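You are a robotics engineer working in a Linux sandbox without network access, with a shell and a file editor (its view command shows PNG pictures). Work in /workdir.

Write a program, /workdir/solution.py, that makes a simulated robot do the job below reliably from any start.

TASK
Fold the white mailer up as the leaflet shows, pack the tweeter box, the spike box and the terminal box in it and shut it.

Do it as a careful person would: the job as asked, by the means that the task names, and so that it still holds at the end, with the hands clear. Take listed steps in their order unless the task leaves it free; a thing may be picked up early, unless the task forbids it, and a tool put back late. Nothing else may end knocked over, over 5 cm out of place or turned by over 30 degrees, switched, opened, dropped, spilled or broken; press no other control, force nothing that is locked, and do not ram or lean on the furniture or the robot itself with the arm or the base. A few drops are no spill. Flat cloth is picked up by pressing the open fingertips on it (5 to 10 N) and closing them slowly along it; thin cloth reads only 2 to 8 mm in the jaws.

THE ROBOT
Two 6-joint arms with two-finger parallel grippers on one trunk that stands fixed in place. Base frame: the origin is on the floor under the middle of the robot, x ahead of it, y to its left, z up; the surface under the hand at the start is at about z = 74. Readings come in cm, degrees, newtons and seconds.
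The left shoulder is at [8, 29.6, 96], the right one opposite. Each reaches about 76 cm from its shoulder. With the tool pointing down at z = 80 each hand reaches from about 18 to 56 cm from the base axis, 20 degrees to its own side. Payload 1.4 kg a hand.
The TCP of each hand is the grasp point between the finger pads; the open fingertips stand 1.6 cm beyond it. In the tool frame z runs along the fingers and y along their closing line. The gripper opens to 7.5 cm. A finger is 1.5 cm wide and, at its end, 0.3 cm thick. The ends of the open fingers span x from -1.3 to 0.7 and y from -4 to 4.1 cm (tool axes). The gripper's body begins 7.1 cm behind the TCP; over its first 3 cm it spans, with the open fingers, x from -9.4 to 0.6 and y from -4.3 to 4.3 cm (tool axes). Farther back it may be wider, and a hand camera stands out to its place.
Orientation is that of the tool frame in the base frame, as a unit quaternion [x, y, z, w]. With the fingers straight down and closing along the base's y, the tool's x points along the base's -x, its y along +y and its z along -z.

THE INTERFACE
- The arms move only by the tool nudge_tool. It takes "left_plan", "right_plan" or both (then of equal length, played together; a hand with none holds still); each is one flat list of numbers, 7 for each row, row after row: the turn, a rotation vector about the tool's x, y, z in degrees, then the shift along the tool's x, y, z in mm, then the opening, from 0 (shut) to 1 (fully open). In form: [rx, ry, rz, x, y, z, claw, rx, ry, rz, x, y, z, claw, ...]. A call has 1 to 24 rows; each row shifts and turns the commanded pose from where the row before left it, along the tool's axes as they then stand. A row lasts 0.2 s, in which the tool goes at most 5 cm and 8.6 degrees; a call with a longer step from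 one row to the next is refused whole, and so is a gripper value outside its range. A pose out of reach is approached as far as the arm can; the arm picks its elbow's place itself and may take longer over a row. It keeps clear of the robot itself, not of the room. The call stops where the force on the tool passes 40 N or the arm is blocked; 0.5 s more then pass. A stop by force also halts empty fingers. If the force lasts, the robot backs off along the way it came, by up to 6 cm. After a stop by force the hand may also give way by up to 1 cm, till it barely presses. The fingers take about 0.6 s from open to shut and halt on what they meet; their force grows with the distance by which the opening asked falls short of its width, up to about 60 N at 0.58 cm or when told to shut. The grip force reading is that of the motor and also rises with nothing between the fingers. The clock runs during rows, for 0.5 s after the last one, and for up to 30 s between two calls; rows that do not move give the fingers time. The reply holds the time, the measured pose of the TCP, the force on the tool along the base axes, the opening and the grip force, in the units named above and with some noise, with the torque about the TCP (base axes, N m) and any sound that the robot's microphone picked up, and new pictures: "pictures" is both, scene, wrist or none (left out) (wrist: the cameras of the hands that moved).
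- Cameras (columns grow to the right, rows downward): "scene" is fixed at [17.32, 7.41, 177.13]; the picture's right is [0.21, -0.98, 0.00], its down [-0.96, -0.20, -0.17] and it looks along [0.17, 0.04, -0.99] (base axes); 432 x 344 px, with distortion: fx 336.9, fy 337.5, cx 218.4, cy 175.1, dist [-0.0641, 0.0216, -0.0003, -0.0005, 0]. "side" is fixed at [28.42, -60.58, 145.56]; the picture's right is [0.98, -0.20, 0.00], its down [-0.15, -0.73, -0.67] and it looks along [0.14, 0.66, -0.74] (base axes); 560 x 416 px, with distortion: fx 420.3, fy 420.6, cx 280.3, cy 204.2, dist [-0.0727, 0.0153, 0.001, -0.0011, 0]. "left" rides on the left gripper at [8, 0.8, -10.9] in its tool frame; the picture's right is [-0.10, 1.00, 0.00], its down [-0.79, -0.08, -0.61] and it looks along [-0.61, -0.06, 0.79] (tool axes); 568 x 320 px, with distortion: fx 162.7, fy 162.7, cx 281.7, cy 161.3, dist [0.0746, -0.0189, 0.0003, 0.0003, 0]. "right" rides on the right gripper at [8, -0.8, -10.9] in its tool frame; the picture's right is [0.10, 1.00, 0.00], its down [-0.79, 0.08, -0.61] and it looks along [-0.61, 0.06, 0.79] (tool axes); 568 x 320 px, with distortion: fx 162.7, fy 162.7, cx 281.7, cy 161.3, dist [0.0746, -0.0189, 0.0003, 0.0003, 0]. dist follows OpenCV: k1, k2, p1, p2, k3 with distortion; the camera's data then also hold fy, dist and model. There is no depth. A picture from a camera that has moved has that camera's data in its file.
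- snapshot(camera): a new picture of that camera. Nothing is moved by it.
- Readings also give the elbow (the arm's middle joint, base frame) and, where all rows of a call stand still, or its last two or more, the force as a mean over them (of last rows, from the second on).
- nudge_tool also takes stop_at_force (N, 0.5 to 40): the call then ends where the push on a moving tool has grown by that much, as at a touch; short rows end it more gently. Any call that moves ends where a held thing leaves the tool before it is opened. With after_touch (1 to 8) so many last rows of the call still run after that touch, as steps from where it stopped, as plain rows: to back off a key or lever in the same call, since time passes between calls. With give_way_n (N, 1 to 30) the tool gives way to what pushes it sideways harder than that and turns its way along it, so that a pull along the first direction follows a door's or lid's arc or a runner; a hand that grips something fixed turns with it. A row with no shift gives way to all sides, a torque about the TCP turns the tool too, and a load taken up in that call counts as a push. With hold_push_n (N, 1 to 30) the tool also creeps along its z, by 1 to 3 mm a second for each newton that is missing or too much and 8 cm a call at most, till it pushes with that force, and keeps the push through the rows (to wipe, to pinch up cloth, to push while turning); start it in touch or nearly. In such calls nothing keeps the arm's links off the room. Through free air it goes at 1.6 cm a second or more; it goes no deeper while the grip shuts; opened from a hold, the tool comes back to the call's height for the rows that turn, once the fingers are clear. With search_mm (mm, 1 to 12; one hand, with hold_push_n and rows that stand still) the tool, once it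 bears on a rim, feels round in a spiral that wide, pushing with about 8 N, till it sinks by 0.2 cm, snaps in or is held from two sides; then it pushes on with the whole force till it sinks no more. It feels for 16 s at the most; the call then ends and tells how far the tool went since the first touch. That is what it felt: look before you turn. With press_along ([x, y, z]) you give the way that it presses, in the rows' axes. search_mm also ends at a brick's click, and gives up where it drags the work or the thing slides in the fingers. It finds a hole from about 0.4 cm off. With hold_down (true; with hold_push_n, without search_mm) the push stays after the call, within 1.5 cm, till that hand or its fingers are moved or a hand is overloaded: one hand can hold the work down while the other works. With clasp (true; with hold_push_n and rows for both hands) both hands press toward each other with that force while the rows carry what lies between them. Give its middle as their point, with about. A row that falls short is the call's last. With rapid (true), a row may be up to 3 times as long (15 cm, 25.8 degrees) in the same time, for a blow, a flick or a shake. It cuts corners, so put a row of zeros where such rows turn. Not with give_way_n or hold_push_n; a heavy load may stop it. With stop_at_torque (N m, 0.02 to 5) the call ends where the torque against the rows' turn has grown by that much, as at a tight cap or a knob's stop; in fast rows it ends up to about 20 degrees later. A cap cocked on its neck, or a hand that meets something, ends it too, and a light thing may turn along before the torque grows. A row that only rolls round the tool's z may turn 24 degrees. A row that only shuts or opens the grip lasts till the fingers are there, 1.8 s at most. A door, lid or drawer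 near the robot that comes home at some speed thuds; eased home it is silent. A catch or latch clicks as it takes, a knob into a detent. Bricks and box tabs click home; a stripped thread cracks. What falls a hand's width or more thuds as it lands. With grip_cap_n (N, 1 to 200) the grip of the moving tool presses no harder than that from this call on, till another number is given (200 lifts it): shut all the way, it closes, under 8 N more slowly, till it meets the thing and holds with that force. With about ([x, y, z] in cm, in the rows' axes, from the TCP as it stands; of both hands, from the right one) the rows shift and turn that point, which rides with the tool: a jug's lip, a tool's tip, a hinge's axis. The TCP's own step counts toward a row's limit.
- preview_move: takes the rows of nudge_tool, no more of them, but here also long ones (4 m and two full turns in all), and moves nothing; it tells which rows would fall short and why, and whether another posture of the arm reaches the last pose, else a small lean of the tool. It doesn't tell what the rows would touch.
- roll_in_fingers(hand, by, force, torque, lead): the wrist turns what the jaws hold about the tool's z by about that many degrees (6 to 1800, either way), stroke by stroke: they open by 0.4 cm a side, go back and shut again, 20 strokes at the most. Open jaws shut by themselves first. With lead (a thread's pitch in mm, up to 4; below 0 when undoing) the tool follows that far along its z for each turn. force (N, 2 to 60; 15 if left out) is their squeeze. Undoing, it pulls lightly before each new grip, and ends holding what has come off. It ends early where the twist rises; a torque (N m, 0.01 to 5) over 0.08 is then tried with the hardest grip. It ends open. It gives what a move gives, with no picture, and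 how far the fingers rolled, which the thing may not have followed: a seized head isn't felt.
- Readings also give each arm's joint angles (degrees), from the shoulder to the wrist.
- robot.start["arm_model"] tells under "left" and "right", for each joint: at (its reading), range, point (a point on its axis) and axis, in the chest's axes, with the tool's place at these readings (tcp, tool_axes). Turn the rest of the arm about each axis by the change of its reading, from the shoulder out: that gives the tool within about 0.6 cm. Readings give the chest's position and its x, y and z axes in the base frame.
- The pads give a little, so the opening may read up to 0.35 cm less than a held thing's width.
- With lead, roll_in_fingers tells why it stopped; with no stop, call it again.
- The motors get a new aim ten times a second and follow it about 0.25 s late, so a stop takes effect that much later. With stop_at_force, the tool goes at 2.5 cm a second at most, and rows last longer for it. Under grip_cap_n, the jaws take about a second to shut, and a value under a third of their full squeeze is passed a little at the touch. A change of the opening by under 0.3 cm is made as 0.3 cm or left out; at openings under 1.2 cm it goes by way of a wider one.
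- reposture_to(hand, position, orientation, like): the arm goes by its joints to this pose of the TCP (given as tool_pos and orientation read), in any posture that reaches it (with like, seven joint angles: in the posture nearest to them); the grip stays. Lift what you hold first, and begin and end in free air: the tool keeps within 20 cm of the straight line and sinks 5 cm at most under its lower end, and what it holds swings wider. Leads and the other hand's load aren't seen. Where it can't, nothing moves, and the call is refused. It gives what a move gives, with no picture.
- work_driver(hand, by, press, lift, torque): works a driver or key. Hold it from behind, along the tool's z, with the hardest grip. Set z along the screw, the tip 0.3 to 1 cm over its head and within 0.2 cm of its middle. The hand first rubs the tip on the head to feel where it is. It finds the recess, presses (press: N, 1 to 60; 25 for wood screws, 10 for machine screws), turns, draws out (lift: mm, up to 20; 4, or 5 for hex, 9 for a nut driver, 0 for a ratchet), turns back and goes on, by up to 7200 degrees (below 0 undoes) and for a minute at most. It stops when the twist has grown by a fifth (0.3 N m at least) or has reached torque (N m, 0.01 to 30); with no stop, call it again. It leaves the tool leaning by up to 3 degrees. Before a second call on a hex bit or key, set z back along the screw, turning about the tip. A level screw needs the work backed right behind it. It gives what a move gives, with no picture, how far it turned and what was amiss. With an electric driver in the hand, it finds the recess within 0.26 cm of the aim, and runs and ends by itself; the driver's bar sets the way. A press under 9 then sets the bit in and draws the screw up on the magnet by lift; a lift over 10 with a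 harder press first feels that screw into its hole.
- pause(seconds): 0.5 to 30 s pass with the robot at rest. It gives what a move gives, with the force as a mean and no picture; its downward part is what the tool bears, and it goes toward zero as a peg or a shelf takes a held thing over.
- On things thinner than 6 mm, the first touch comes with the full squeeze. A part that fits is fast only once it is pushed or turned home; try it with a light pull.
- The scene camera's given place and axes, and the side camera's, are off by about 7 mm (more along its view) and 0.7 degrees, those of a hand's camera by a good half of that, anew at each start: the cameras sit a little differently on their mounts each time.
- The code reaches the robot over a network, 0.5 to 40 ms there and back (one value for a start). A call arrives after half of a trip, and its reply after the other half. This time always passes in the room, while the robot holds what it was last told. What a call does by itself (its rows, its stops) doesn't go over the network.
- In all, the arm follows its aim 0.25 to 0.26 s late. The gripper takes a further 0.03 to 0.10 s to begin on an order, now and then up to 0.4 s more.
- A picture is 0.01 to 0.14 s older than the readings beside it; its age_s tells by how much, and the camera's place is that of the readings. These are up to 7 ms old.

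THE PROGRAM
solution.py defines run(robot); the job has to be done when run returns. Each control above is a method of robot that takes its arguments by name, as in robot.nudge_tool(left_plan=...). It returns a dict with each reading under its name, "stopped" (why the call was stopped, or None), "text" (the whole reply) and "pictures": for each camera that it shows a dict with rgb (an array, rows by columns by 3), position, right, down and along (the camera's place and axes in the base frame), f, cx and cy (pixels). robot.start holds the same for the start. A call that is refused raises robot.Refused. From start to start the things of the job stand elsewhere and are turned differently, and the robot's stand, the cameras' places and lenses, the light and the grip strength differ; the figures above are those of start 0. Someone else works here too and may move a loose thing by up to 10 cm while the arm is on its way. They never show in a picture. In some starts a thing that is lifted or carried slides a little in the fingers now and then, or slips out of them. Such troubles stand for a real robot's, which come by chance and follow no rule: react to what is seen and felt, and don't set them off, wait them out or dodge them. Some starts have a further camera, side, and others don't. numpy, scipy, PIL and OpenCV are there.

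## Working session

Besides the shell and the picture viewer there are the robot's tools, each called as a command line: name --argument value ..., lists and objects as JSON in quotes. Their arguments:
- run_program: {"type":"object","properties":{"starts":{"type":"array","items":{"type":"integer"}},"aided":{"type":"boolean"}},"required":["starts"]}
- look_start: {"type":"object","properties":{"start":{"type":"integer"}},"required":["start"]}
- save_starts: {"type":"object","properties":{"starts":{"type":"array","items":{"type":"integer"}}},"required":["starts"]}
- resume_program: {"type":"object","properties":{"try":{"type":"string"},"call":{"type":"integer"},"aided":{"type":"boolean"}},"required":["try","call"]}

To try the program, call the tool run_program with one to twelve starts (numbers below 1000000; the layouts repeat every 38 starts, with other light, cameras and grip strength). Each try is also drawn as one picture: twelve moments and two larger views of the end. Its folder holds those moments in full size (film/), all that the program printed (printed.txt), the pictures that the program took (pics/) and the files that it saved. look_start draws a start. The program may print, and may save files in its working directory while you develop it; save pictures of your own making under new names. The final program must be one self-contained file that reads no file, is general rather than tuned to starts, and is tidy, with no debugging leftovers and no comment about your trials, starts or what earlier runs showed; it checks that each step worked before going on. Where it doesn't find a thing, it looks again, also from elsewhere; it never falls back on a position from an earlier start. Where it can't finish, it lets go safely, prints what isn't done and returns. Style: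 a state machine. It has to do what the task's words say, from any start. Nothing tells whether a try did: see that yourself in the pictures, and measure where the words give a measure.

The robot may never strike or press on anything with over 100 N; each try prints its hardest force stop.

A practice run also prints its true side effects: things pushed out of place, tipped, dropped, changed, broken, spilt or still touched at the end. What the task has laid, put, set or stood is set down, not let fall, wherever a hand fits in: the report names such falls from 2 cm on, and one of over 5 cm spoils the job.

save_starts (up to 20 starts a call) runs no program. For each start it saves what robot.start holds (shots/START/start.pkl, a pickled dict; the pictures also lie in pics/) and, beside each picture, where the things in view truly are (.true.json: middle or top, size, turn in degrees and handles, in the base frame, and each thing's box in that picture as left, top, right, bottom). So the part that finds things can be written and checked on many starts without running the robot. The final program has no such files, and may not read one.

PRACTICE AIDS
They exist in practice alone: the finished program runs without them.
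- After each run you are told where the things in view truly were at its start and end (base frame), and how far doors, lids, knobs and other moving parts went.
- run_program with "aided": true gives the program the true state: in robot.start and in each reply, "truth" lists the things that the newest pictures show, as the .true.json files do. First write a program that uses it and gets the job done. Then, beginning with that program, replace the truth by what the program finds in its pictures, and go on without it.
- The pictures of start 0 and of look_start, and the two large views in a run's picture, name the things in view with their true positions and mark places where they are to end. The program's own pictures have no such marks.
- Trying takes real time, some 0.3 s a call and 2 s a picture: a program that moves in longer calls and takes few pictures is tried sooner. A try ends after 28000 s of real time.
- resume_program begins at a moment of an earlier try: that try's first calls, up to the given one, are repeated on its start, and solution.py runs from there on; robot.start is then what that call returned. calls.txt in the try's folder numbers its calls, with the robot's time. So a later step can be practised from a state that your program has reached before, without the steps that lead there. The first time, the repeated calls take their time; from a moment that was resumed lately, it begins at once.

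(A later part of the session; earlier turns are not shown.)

```bash
cd /workdir && ls && wc -l src/*.py && cat mk.sh dev.sh o.sh && cat src/job.py
```

```text
__pycache__
dev.sh
exp
mk.sh
mock.py
mock2.py
mont.py
mx.sh
o.sh
off.py
pics
pr.sh
runs
shots
solution.py
src
start0
tl.py
tmp
    82 src/calib.py
    71 src/eyes.py
   262 src/fold.py
    69 src/goods.py
   328 src/job.py
   176 src/kin.py
   114 src/lid.py
    62 src/mailer.py
   142 src/outline.py
   209 src/pack.py
    92 src/plan.py
   240 src/rig.py
    54 src/table.py
   190 src/track.py
   107 src/view.py
  2198 total
#!/bin/bash
cd /workdir; cat "$@" > solution.py; python3 -m py_compile solution.py
#!/bin/bash
# dev.sh ['python settings']
cd /workdir; (cd src; cat kin.py calib.py mailer.py view.py outline.py $(ls track.py 2>/dev/null) rig.py eyes.py table.py goods.py fold.py lid.py plan.py pack.py job.py; cat ../exp/harness.py; echo "$1") > solution.py; python3 -m py_compile solution.py; python3 -m pyflakes solution.py 2>/dev/null | head
#!/bin/bash
# o.sh [RUN]: out.txt of the newest (or given) run, all starts, compact
r=${1:-$(ls /workdir/runs | tail -1 | cut -c1-3)}
for d in /workdir/runs/$r*; do echo "== $(basename $d)"; python3 - $d/out.txt <<'P'
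import sys,re
t=open(sys.argv[1]).read()
t=re.sub(r' out of reach,\s*: row [\d, ]+\(row \d+: ',' OOR ',t); t=re.sub(r'the arm |cm and |\.0 degrees\)?|degrees\)?','',t)
print(re.sub(r' +',' ',t.replace('\n',' ')).replace(' #','\n#') if len(sys.argv)>2 else re.sub(r' +',' ',t.replace('\n',' ')))
P
done


ANYWHERE = (15, 65), (-30, 35), np.arange(0, 360, 4)
TRAY = grid(np.arange(-8.5, 8.6, 0.5), np.arange(-5, 5.1, 0.5), CARD)
LOOKOUTS = [ASIDE, gazing(40, 36, 98, 0, 0, 0), gazing(33, 20, 103, 20, 20, 0), gazing(26, 48, 95, -120, 20, 60)]


class GiveUp(Exception):
    """The job cannot be finished."""


class Job:
    """A state machine: after each step the cameras look again, and what they show decides the next state."""
    TRIES = 6

    def __init__(self, robot):
        self.rig = Rig(robot)
        self.eyes = Eyes(self.rig)
        self.plan, self.pose = None, None
        self.folds, self.expected, self.loose = dict.fromkeys(FOLDS, 0.0), {}, set()
        self.boxes, self.packed, self.held = {}, set(), None
        self.felt, self.clicked, self.locked = Counter(), set(), set()
        self.tries, self.troubles = Counter(), 0

    def run(self):
        while state := self.next_state():
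            name, *arguments = state
            key = (name, *(a for a in arguments if isinstance(a, (str, int))))
            self.tries[key] += 1
            if self.tries[key] > self.TRIES:
                raise GiveUp(f"{name.replace('_', ' ')} failed again and again")
            self.enter(name, arguments)

    def enter(self, name, arguments):
        try:
            getattr(self, name)(*arguments)
            self.troubles = 0
        except (Trouble, self.rig.robot.Refused) as trouble:
            print(f"{name.replace('_', ' ')}: {trouble}")
            self.troubles += 1
            self.recover()
        if self.plan:
            self.look()

    def next_state(self):
        folds = self.folds
        if not self.plan:
            return ("survey",)
        if min(folds["front"], folds["back"]) < 72 and not self.locked:
            if max(folds["front"], folds["back"]) < 60 and not self.lies_at(self.plan.across, 2.5, 6):
                return self.clearing("turning") or ("turn_blank",)
            return self.clearing("walls") or (("raise_front",) if folds["front"] < 10 else ("raise_back",) if self.tuck_height() < 1.6
                                              else ("stand_back",) if folds["back"] < 72 else ("stand_front",))
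        if not self.locked and not self.lies_at(self.plan.facing, 1.8, 4):
            return self.clearing("sliding") or ("slide",)
        for side in (s for s in HANDS[::-1] if s not in self.locked):
            if self.stands(side):
                return ("press_side", side)
            if min(folds[f"{side} {wall} ear"] for wall in WALLS.values()) < 65:
                return self.clearing("sides") or ("turn_ears", side)
        for side in (s for s in HANDS[::-1] if s not in self.locked):
            return self.clearing("sides") or ("roll_side", side)
        for name in (n for n in GOODS if n not in self.packed):
            return ("seek", name) if name not in self.boxes else self.clearing("packing") or ("pack", name)
        if folds["lid"] > 84:
            return None
        if folds["tuck"] < 45 and max(folds["left wing"], folds["right wing"]) < 45:
            return ("bend_tuck",)
        for side in HANDS:
            if folds[f"{side} wing"] < 85:
                return ("turn_wing", side)
        return ("shut",)

    # What is known of the table

    def lies_at(self, goal, distance, angle):
        return (np.array(gap(self.pose, goal)) < (distance, angle)).all()

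    def tuck_height(self):
        return apply(panel_frames(self.folds)["tuck"], [0, 31.3, 0])[2]

    def stands(self, side):
        return min(self.folds[f"{side} outer"], self.folds[f"{side} inner"]) > 80

    def bench(self):
        return Bench(self.rig, self.plan.table, placed(self.pose, self.folds), self.boxes, min(self.troubles, 3))

    def clearing(self, stage):
        bench, (now, later) = self.bench(), self.plan.needs(stage, self.pose)
        for name in self.boxes:
            move = self.tries["park", name] + self.tries["draw", name] < 6 and bench.clearing(name, now, later, stage == "packing")
            if move:
                return move[0], name, move[1:]
        return None

    def look(self):
        """Finds the mailer and the loose boxes anew, if need be with the hands elsewhere."""
        for lookout in [None, REST, *LOOKOUTS[1:3]]:
            if lookout is not None:
                self.look_from(lookout)
            views = self.eyes.look(*self.eyes.fixed, *HANDS)
            if self.follow_mailer(views, self.loose, False) or self.follow_mailer(views, self.loose, True):
                break
        else:
            raise GiveUp("the mailer is not to be seen lying on the table")
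        if lookout is not None:
            rest(self.rig, *HANDS)
        for side in self.clicked - self.locked:
            if self.stands(side):
                self.locked.add(side)
                self.loose -= {f"{side} {part}" for part in ("outer", "inner", "front ear", "back ear")}
                self.folds.update({f"{side} {part}": 90.0 for part in ("outer", "inner", "front ear", "back ear")})
        self.clicked = set()
        self.follow_boxes(views)

    def look_from(self, lookout):
        self.rig.travel({hand: inverse(self.rig.work) @ mirrored(lookout, hand) for hand in HANDS}, 0)

    def follow_mailer(self, views, loose, wide):
        """Takes the mailer's pose and folds from the views; tells whether they show it well enough."""
        views = [view for view in views if view.camera != "side"]
        guess = self.pose if self.loose or self.expected else search_blank(views, *ANYWHERE)
        pose, folds, quality = Tracker(views).track(guess, self.folds, self.expected, loose, wide)
        if quality < 0.13:
            return False
        self.rig.work = self.pose = pose
        self.folds, self.loose, self.expected = folds, self.loose | set(self.expected), {}
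        return True

    def follow_boxes(self, views):
        """Seeks each box that is not packed: in the tray, once that is made, and on the table."""
        bench, table = self.bench(), self.plan.table
        for name in (name for name in GOODS if name not in self.packed):
            if len(self.locked) == 2 and spot_box(views, bench.frames, name, apply(self.pose, TRAY))[1] > 0.03:
                self.packed.add(name)
                self.boxes.pop(name, None)
            elif (found := find_box(views, bench.frames, name, CELLS, (table.inside > 0) & (table.room > 0))) is not None:
                self.boxes[name] = bench.laid(name, found)

    def undone(self):
        steps = {"folding the tray": len(self.locked) == 2, **{f"packing the {name}": name in self.packed for name in GOODS},
                 "shutting the lid": self.folds["lid"] > 84}
        return [step for step, done in steps.items() if not done]

    def sight_box(self, hand, name):
        """From above a box, looks until it lies still; gives its pose, turned as near as may be to the known one."""
        known, last = self.boxes[name], None
        for _ in range(5):
            around = known[:3, 3] + grid(np.arange(-12, 12.1, 0.75), np.arange(-12, 12.1, 0.75), 0)
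            found = find_box(self.eyes.look(hand), placed(self.pose, self.folds), name, around)
            if found is None:
                del self.boxes[name]
                raise Trouble(f"the {name} is not where it was")
            found = min((found @ frame(turn(Z, a)) for a in like_turns(name)), key=lambda pose: gap(pose, known)[1])
            if last is not None and gap(found, last)[0] < 0.35:
                self.boxes[name] = found
                if gap(found, known)[0] < 2 and gap(found, known)[1] < 12:
                    return found
                break
            last = found
        raise Trouble(f"the {name} has moved")

    def recover(self):
        """Sets down what is held, lets go, and takes both hands up and out of the way."""
        rig = self.rig
        rig.work = np.eye(4)
        try:
            if self.held and holds(rig, *self.held[:2]):
                hand, name, T = self.held
                rig.travel({hand: [shifted(rig.pose(hand), z=3), shifted(T, z=10), shifted(T, z=3)]})
                set_down(rig, hand, name, T, JAWS)
            self.held = None
            for hand in sorted(HANDS, key=lambda hand: -rig.tip(hand)[2]):
                here, opening = rig.pose(hand), rig.arms[hand].opening
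                if here[2, 3] < REST[2, 3] - 3:
                    loose = [opening + 3 * (opening > 0.3)] * 3
                    rig.move({hand: [here, *loose, shifted(here, z=min(12, REST[2, 3] - here[2, 3]))]}, step=2, grip_cap_n=200)
            rest(rig, *HANDS)
        except (Trouble, rig.robot.Refused) as trouble:
            print(f"letting go: {trouble}")

    # The states

    def survey(self):
        rig, eyes = self.rig, self.eyes
        rig.travel({hand: mirrored(ASIDE, hand) for hand in HANDS}, 0)
        fixed, close = eyes.look(*eyes.fixed), []
        blank = search_blank(fixed, *ANYWHERE)
        blank = fit_mailer(fixed[:1], blank, {}, {}, (8, 4, 3))[0]
        for T in CALIBRATION_POSES:
            rig.travel({hand: mirrored(T, hand) for hand in HANDS})
            close += eyes.look(*HANDS)
        rest(rig, *HANDS)
        self.pose = eyes.calibrate(close, fixed, blank)
        self.plan = Plan(Table(fixed + close, self.pose))
        self.follow_boxes(fixed + close)

    def seek(self, name):
        for T in LOOKOUTS:
            self.look_from(T)
            self.follow_boxes(self.eyes.look(*self.eyes.fixed, *HANDS))
            if name in self.boxes:
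                break
        rest(self.rig, *HANDS)

    def pick_up(self, hand, name, grip):
        self.rig.work = np.eye(4)
        self.rig.travel({hand: way_down(self.rig, hand, self.boxes[name] @ grip)}, JAWS)
        T = self.sight_box(hand, name) @ grip
        self.held = hand, name, T
        return take(self.rig, hand, name, T)

    def park(self, name, move):
        hand, grip, put = move
        put = shifted(put, z=self.pick_up(hand, name, grip))
        self.rig.travel({hand: self.bench().carrying(hand, self.held[2], put)})
        set_down(self.rig, hand, name, put, JAWS)
        self.held, self.boxes[name] = None, put @ inverse(grip)
        lift_off(self.rig, hand, 6)
        rest(self.rig, hand)

    def draw(self, name, move):
        self.rig.work = np.eye(4)
        hand, way = move
        slide_fingers(self.rig, {hand: (way, [0 * Z] * len(way))})

    def turn_blank(self):
        self.rig.work = np.eye(4)
        slide_fingers(self.rig, squeezing(self.bench(), self.plan.drags(self.pose)))

    def raise_front(self):
        self.expected = {"front": 18}
        self.felt["front"] = pry_front(self.rig)

    def raise_back(self):
        self.expected = {"back": 5, "lid": 10}
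        self.felt["back"] = pry_back(self.rig)

    def stand_back(self):
        self.expected = {"back": 85, "lid": -17}
        fold_back(self.rig, self.felt["back"], self.folds["back"] > 45)
        self.folds.update({f"{side} back ear": -36.0 for side in SIDES})

    def stand_front(self):
        self.expected = {"front": 90}
        fold_front(self.rig, self.felt["front"])
        self.folds.update({f"{side} front ear": -36.0 for side in SIDES})

    def slide(self):
        self.loose |= {name for name in FOLDS if name.endswith("ear")}
        slide_by_front_wall(self.rig, self.folds["front"], self.plan.facing)
        self.pose = self.plan.facing

    def turn_ears(self, side):
        hold_for_side(self.rig, SIDES[side])
        for e, wall in WALLS.items():
            if self.folds[f"{side} {wall} ear"] < 65:
                self.expected[f"{side} {wall} ear"] = 88
                fold_ear(self.rig, SIDES[side], e)
        rest(self.rig, side)
        leave_the_tray(self.rig, SIDES[side])

    def roll_side(self, side):
        rig, s, inner = self.rig, SIDES[side], f"{side} inner"
        hold_for_side(rig, s)
        if self.folds[inner] < 6:
            self.expected = {inner: 12}
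            self.felt[side] = pry_side(rig, s)
            rest(rig, side)
            self.follow_mailer(self.eyes.look("scene", side), (), False)
        if self.folds[inner] >= 6:
            self.expected = {f"{side} outer": 90, inner: 90}
            with self.listening(side):
                roll_side(rig, s, self.felt[side])
                lock_side(rig, s, self.felt[side])
        leave_the_tray(rig, s)

    def press_side(self, side):
        rig, s = self.rig, SIDES[side]
        hold_for_side(rig, s)
        with self.listening(side):
            straddle_side(rig, s)
            lock_side(rig, s, self.felt[side])
        if self.tries["press_side", side] > 1:
            self.clicked.add(side)
        leave_the_tray(rig, s)

    @contextmanager
    def listening(self, side):
        clicks = self.rig.clicks
        try:
            yield
        finally:
            if self.rig.clicks > clicks:
                self.clicked.add(side)

    def pack(self, name):
        rig, choice = self.rig, self.bench().packing_grip(name, self.boxes[name])
        if not choice:
            raise Trouble(f"no hand can take the {name}")
        hand, grip = choice
        high, lean = self.pick_up(hand, name, grip), math.degrees(math.acos(-grip[2, 2]))
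        rig.travel({hand: self.bench().carrying(hand, self.held[2], self.pose @ shifted(beside_the_tray(SIDES[hand], lean), z=-3))})
        rig.work = self.pose
        put_in_the_tray(rig, hand, name, lean, high)
        self.held = None

    def bend_tuck(self):
        self.expected = {"tuck": 56}
        crease_tuck(self.rig, 1, self.folds["lid"])

    def turn_wing(self, side):
        self.expected = {f"{side} wing": 95, "lid": -13}
        fold_wing(self.rig, SIDES[side], self.folds["lid"])

    def shut(self):
        self.expected = {"lid": 91, "tuck": 88}
        shut_lid(self.rig, 1, self.folds["lid"], self.folds["tuck"])


def run(robot):
    job = Job(robot)
    try:
        job.run()
        print("The mailer is folded, packed and shut.")
    except GiveUp as reason:
        job.recover()
        print(f"Stopped, because {reason}. Not done: {', '.join(job.undone())}.")
```

```bash
cd /workdir && cat src/mailer.py src/track.py
```

```text
CARD = 0.3
SIDES = {"left": -1, "right": 1}
WALLS = {-1: "front", 1: "back"}


def blank_panels():
    """The flat blank, in cm about the middle of its base, y toward the lid: parent, hinge point, way out, outline."""
    def across(half, y0, y1):
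        return [(-half, y0), (half, y0), (half, y1), (-half, y1)]

    tuck = [(8.7, 24.66), (8.7, 29.0), (8.45, 30.05), (7.5, 31.03), (6.4, 31.3)]
    panels = {
        "base": (None, None, None, across(10.33, -5.9, 5.9)),
        "front": ("base", (0, -5.9), -Y, across(9.99, -13.15, -5.9)),
        "back": ("base", (0, 5.9), Y, across(9.99, 5.9, 13.22)),
        "lid": ("back", (0, 13.22), Y, across(9.22, 13.22, 24.66)),
        "tuck": ("lid", (0, 24.66), Y, tuck + [(-x, y) for x, y in tuck[::-1]]),
    }
    ear = [(9.99, 6.15), (15.35, 6.15), (15.35, 11.35), (12.8, 12.8), (9.99, 12.95)]
    right = {
        "front ear": ("front", (9.99, -9.6), [(x, -y) for x, y in ear[::-1]]),
        "back ear": ("back", (9.99, 9.6), ear),
        "outer": ("base", (10.33, 0), [(10.33, -6.02), (17.63, -6.02), (17.63, 6.02), (10.33, 6.02)]),
        "top": ("outer", (17.63, 0), [(17.63, -6.02), (18.31, -5.6), (18.31, 5.6), (17.63, 6.02)]),
        "inner": ("top", (18.31, 0), [(18.31, -5.6), (25.3, -5.3), (25.3, 5.3), (18.31, 5.6)]),
        "wing": ("lid", (9.22, 18.8), [(9.22, 13.5), (10.9, 13.96), (12.2, 14.6), (13.55, 15.8), (15.5, 18.3),
                                      (15.5, 21.7), (9.22, 23.95)]),
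    }
    for side, s in SIDES.items():
        for name, (parent, (px, py), outline) in right.items():
            parent = f"{side} {parent}" if parent in right else parent
            panels[f"{side} {name}"] = (parent, (s * px, py), s * X, [(s * x, y) for x, y in outline[::s]])
    return panels


PANELS = blank_panels()
FOLDS = [name for name in PANELS if not name.endswith(("base", "top"))]
OUTLINES = {name: np.array([(x, y, CARD / 2) for x, y in panel[3]]) for name, panel in PANELS.items()}
CORNERS = np.vstack(list(OUTLINES.values()))
HINGES = {name: [hinge((*point, CARD / 2), np.cross(out, Z), angle) - np.eye(4) for angle in (90, 180)]
          for name, (parent, point, out, _) in PANELS.items() if parent}


def panel_frames(folds):
    """For fold angles (degrees, 0 flat; numbers or arrays), the motion that takes each panel from the flat blank to its place.

    The narrow top of a side wall is taken to be bent as far as its inner part."""
    frames = {"base": np.eye(4)}
    for name, (quarter, half) in HINGES.items():
        angle = np.radians(folds.get(name.replace("top", "inner"), 0.0))[..., None, None]
        frames[name] = frames[PANELS[name][0]] @ (np.eye(4) + np.sin(angle) * (quarter - half / 2) + (1 - np.cos(angle)) * half / 2)
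    return frames


def depth_inside(outline, points):
    """How far points lie inside a convex outline (below 0 outside)."""
    a = outline[:, :2]
    edge = np.roll(a, -1, 0) - a
    inward = np.c_[-edge[:, 1], edge[:, 0]] / np.linalg.norm(edge, axis=1)[:, None]
    return (np.asarray(points)[..., :2] @ inward.T - (a * inward).sum(1)).min(-1)


BEARINGS = 12


def line_samples(step=0.7):
    """Points along the cut edges and creases, the way out of the panel at each, the panel's number, and which are creases."""
    found = []
    for number, (name, outline) in enumerate(OUTLINES.items()):
        for a, b in zip(outline, np.roll(outline, -1, 0)):
            n, out = round(np.linalg.norm(b - a) / step), np.cross(unit(b - a), Z)
            for p in np.linspace(a, b, 2 * n + 1)[1::2]:
                beyond = [other for other in PANELS if depth_inside(OUTLINES[other], p + 0.04 * out) > 0]
                if not beyond or beyond[0] == PANELS[name][0]:
                    found.append((p, out, number, bool(beyond)))
    return [np.array(column) for column in zip(*found)]


def panel_map():
    """The number of the panel at each square millimetre of the flat blank."""
    points = grid(np.arange(-30, 30, 0.1), np.arange(-20, 40, 0.1), 0) + 0.05
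    numbers = np.full(points.shape[:2], -1, np.int8)
    for number, outline in enumerate(OUTLINES.values()):
        numbers[depth_inside(outline, points) > -0.03] = number
    return numbers


def carriers(name):
    """The folds that move a panel."""
    return [name.replace("top", "inner")] + carriers(PANELS[name][0]) if name else []


LINES, LINE_OUTS, LINE_OWNERS, CREASED = line_samples()
PANEL_MAP = panel_map()
CARRIED_BY = {fold: np.array([fold in carriers(name) for name in PANELS]) for fold in FOLDS}


def edge_filter(angle, across):
    y, x = np.mgrid[-6:7, -6:7]
    u, v = x * math.cos(angle) + y * math.sin(angle), y * math.cos(angle) - x * math.sin(angle)
    kernel = v * np.exp(-0.5 * (u / 2.5) ** 2 - 0.5 * (v / across) ** 2)
    return (2 * kernel / np.abs(kernel).sum()).astype(np.float32)


class EdgeMap:
    """For each pixel of a view, freed of its lens's distortion, and each bearing: the evidence for an edge there."""

    def __init__(self, view):
        self.view, self.pose = view, view.pose
        pixels = grid(np.arange(view.size[1]), np.arange(view.size[0]), 0)[..., 1::-1]
        rays = np.dstack([(pixels - view.centre) / view.focal, np.ones(pixels.shape[:2])]) @ view.pose[:3, :3].T
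        eye = view.pose[:3, 3]
        points = eye + rays * ((eye[2] - TABLE) / np.maximum(-rays[..., 2:], 0.3))
        seen = cv2.resize(cv2.erode(view.sees(points[2::4, 2::4]).astype(np.uint8), None, borderValue=0), view.size, interpolation=0)
        r, g, b = np.moveaxis(np.log(view.sample(view.project(points)) + 12), -1, 0)
        light, red = (r + g + b) / 3, r - b
        steps = np.array([np.hypot(cv2.filter2D(light, -1, edge_filter(a, 0.8)), 2 * cv2.filter2D(red, -1, edge_filter(a, 1.1)))
                          for a in np.arange(BEARINGS) * math.pi / BEARINGS])
        clutter = cv2.GaussianBlur(steps.min(0), None, 4)
        maps = []
        for step in steps:
            peak = np.maximum(0, step - 0.8 * cv2.GaussianBlur(step, None, 3))
            maps.append(peak / (peak + 0.02 + 2 * clutter))
        self.sharp = np.array([(cv2.GaussianBlur(m, None, 0.8) - 0.2) * seen for m in maps])
        self.soft = np.array([(cv2.GaussianBlur(cv2.dilate(m, None), None, 1.5) - 0.3) * seen for m in maps])

    def pixels(self, points):
        p = (points - self.pose[:3, 3]) @ self.pose[:3, :3]
        return p[..., :2] / np.maximum(p[..., 2:], 1.0) * self.view.focal + self.view.centre

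    def lines(self, frames, chosen):
        """For sets of panel frames: where the chosen line samples are in space, their bearing and their weight here."""
        F = frames[:, LINE_OWNERS[chosen]]
        R, normal = F[..., :3, :3], F[..., :3, 2]
        points, out = np.einsum("npij,pj->npi", R, LINES[chosen]) + F[..., :3, 3], np.einsum("npij,pj->npi", R, LINE_OUTS[chosen])
        eye = self.pose[:3, 3]
        local = (points[:, None] - frames[:, :, None, :3, 3]) @ frames[..., :3, :3]
        e = (eye - frames[:, :, None, :3, 3]) @ frames[..., :3, :3]
        back = (CARD / 2 - local[..., 2]) / (e[..., 2] - local[..., 2] + 1e-6)
        cells = np.clip((local[..., :2] + back[..., None] * (e - local)[..., :2] + (30, 20)) * 10, 0, 599).astype(int)
        before = back * np.linalg.norm(eye - points, axis=-1)[:, None]
        hidden = ((before > 0.2) & (back < 1) & (PANEL_MAP[cells[..., 0], cells[..., 1]] == np.arange(len(PANELS))[:, None])).any(1)
        averted = (((eye - points) * out).sum(-1) < 0) | CREASED[chosen]
        points = points + normal * (np.sign(((eye - points) * normal).sum(-1)) * averted * CARD / 2)[..., None]
        run = self.pixels(points + 0.7 * np.cross(out, normal)) - self.pixels(points)
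        bearing = np.round(np.arctan2(run[..., 1], run[..., 0]) * BEARINGS / math.pi).astype(int) % BEARINGS
        return points, bearing, ~hidden * np.minimum(np.linalg.norm(run, axis=-1), 3) * np.where(CREASED[chosen], 0.5, 1)

    def support(self, points, bearing, weight, sharp):
        x, y = np.moveaxis(np.clip(self.pixels(points) + 0.5, 0, self.view.size - 1).astype(int), -1, 0)
        return ((self.sharp if sharp else self.soft)[bearing, y, x] * weight).sum(-1)


class Tracker:
    """Finds the mailer's state (x, y, turn and the fold angles) for which its edges best match the views."""
    SWINGS = {"front": (0, 115, 7), "back": (0, 115, 20), "lid": (-45, 93, 16), "tuck": (-15, 120, 6), "ear": (-75, 150, 5),
              "outer": (0, 93, 12), "inner": (0, 98, 14), "wing": (-45, 150, 6)}
    NEXT = {"back": "lid", "lid": "tuck", "left outer": "left inner", "right outer": "right inner"}

    def __init__(self, views):
        self.maps = [EdgeMap(view) for view in views]
        self.guess = None

    @staticmethod
    def frames(states):
        poses = np.array([level(*state[:3]) for state in states])
        return np.stack([poses @ F for F in panel_frames(dict(zip(FOLDS, states.T[3:]))).values()], 1)

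    def doubt(self, states):
        off = ((states - self.guess) / ([2, 2, 5] + [12] * len(FOLDS))) ** 2
        return 15 * (off / (1 + off)).sum(-1)

    def scores(self, states, sharp, moving=None):
        frames, chosen = self.frames(states), CARRIED_BY[moving][LINE_OWNERS] if moving else slice(None)
        sunk = np.maximum(0, TABLE - 0.2 - carried(frames, LINE_OWNERS[chosen], LINES[chosen])[..., 2]).sum(1)
        return sum(m.support(*m.lines(frames, chosen), sharp) for m in self.maps) - self.doubt(states) - 5 * sunk

    def best(self, states, sharp, moving=None):
        return states[self.scores(np.array(states), sharp, moving).argmax()]

    def shift(self, state, maps, reach, step, turns, sharp):
        """The best state with the same folds, within a reach (cm) and among the given turns."""
        steps = np.arange(-round(reach / step), round(reach / step) + 1) * step
        shifts, found = grid(steps, steps, 0).reshape(-1, 3), []
        for angle in turns:
            turned = state + angle * np.eye(len(state))[2]
            states = turned + np.pad(shifts, [(0, 0), (0, len(FOLDS))])
            scores = -self.doubt(states)
            for m in maps:
                points, bearing, weight = m.lines(self.frames(turned[None]), slice(None))
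                used = np.flatnonzero(weight[0])[::2 - sharp]
                scores += m.support(points[:, used] + shifts[:, None], bearing[:, used], weight[:, used], sharp) * (2 - sharp)
            found.append((scores.max(), states[scores.argmax()]))
        return max(found, key=lambda item: item[0])[1]

    @staticmethod
    def turned(state, name, angles, steady=None):
        """States with a fold at each of the angles; a steady fold beyond it turns the other way."""
        states = np.tile(state, (len(angles), 1))
        states[:, 3 + FOLDS.index(name)] = angles
        if steady:
            states[:, 3 + FOLDS.index(steady)] -= angles - state[3 + FOLDS.index(name)]
        return states

    @staticmethod
    def is_free(state, name):
        """Whether a fold can swing, or is shut in by others."""
        folds, side = dict(zip(FOLDS, state[3:])), name.split()[0]
        if name in WALLS.values():
            return max(folds["left outer"], folds["right outer"]) < 80
        if name.endswith(("wing", "tuck")):
            return folds["lid"] < 75
        return not name.endswith("ear") or folds[f"{side} outer"] < 80

    def scan(self, state, name):
        """Tries a fold through its whole range."""
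        low, high, radius = self.SWINGS[name.split()[-1]]
        states = self.turned(state, name, np.arange(low, high, 25 / radius))
        scores = self.scores(states, False, name)
        peaks = [k for k in np.argsort(-scores) if scores[k] == scores[max(0, k - 2):k + 3].max()]
        return self.best([state, *states[peaks[:3]]], False)

    def polish(self, state, name, sharp):
        low, high, radius = self.SWINGS[name.split()[-1]]
        angles = np.clip(state[3 + FOLDS.index(name)] + np.arange(-3, 4) * (6 if sharp else 14) / radius, low, high)
        states = [self.turned(state, name, angles, steady) for steady in {None, self.NEXT.get(name)}]
        return self.best(np.vstack(states), sharp, name)

    def search(self, pose, folds, loose, wide):
        """From a guess, seeks the mailer's place and tries the loose folds in turn."""
        state = self.guess = np.array([*pose[:2, 3], yaw_of(pose), *(folds[name] for name in FOLDS)], float)
        far = self.shift(state, self.maps[:1], 20 if wide else 12, 0.7, np.arange(-180, 180, 2.5) if wide else np.arange(-30, 31, 2.5), False)
        state = self.best([self.shift(start, self.maps, 1, 0.25, range(-3, 4), False) for start in (state, far)], False)
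        for name in loose:
            if self.is_free(state, name):
                state = self.polish(self.scan(state, name), name, False)
        return self.scores(state[None], False)[0], state, self.guess

    def track(self, pose, folds, expected, loose, wide):
        """After a step that was expected to change some folds: the pose, the folds, and how well their edges are seen."""
        guesses, order = [{**folds, **expected}] + [folds] * bool(expected), [*expected, *(name for name in FOLDS if name in loose)]
        _, state, self.guess = max((self.search(pose, guess, order, wide) for guess in guesses), key=lambda found: found[0])
        for step in (0.1, 0.05):
            state = self.shift(state, self.maps, 3 * step, step, np.arange(-2, 3) * 4 * step, True)
            for name in FOLDS:
                if name in order and (self.is_free(state, name) or name in WALLS.values()):
                    state = self.polish(state, name, True)
        lines = [m.lines(self.frames(state[None]), slice(None)) for m in self.maps]
        quality = sum(m.support(*line, False)[0] for m, line in zip(self.maps, lines)) / sum(line[2].sum() for line in lines)
        return level(*state[:3]), dict(zip(FOLDS, state[3:])), quality
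```

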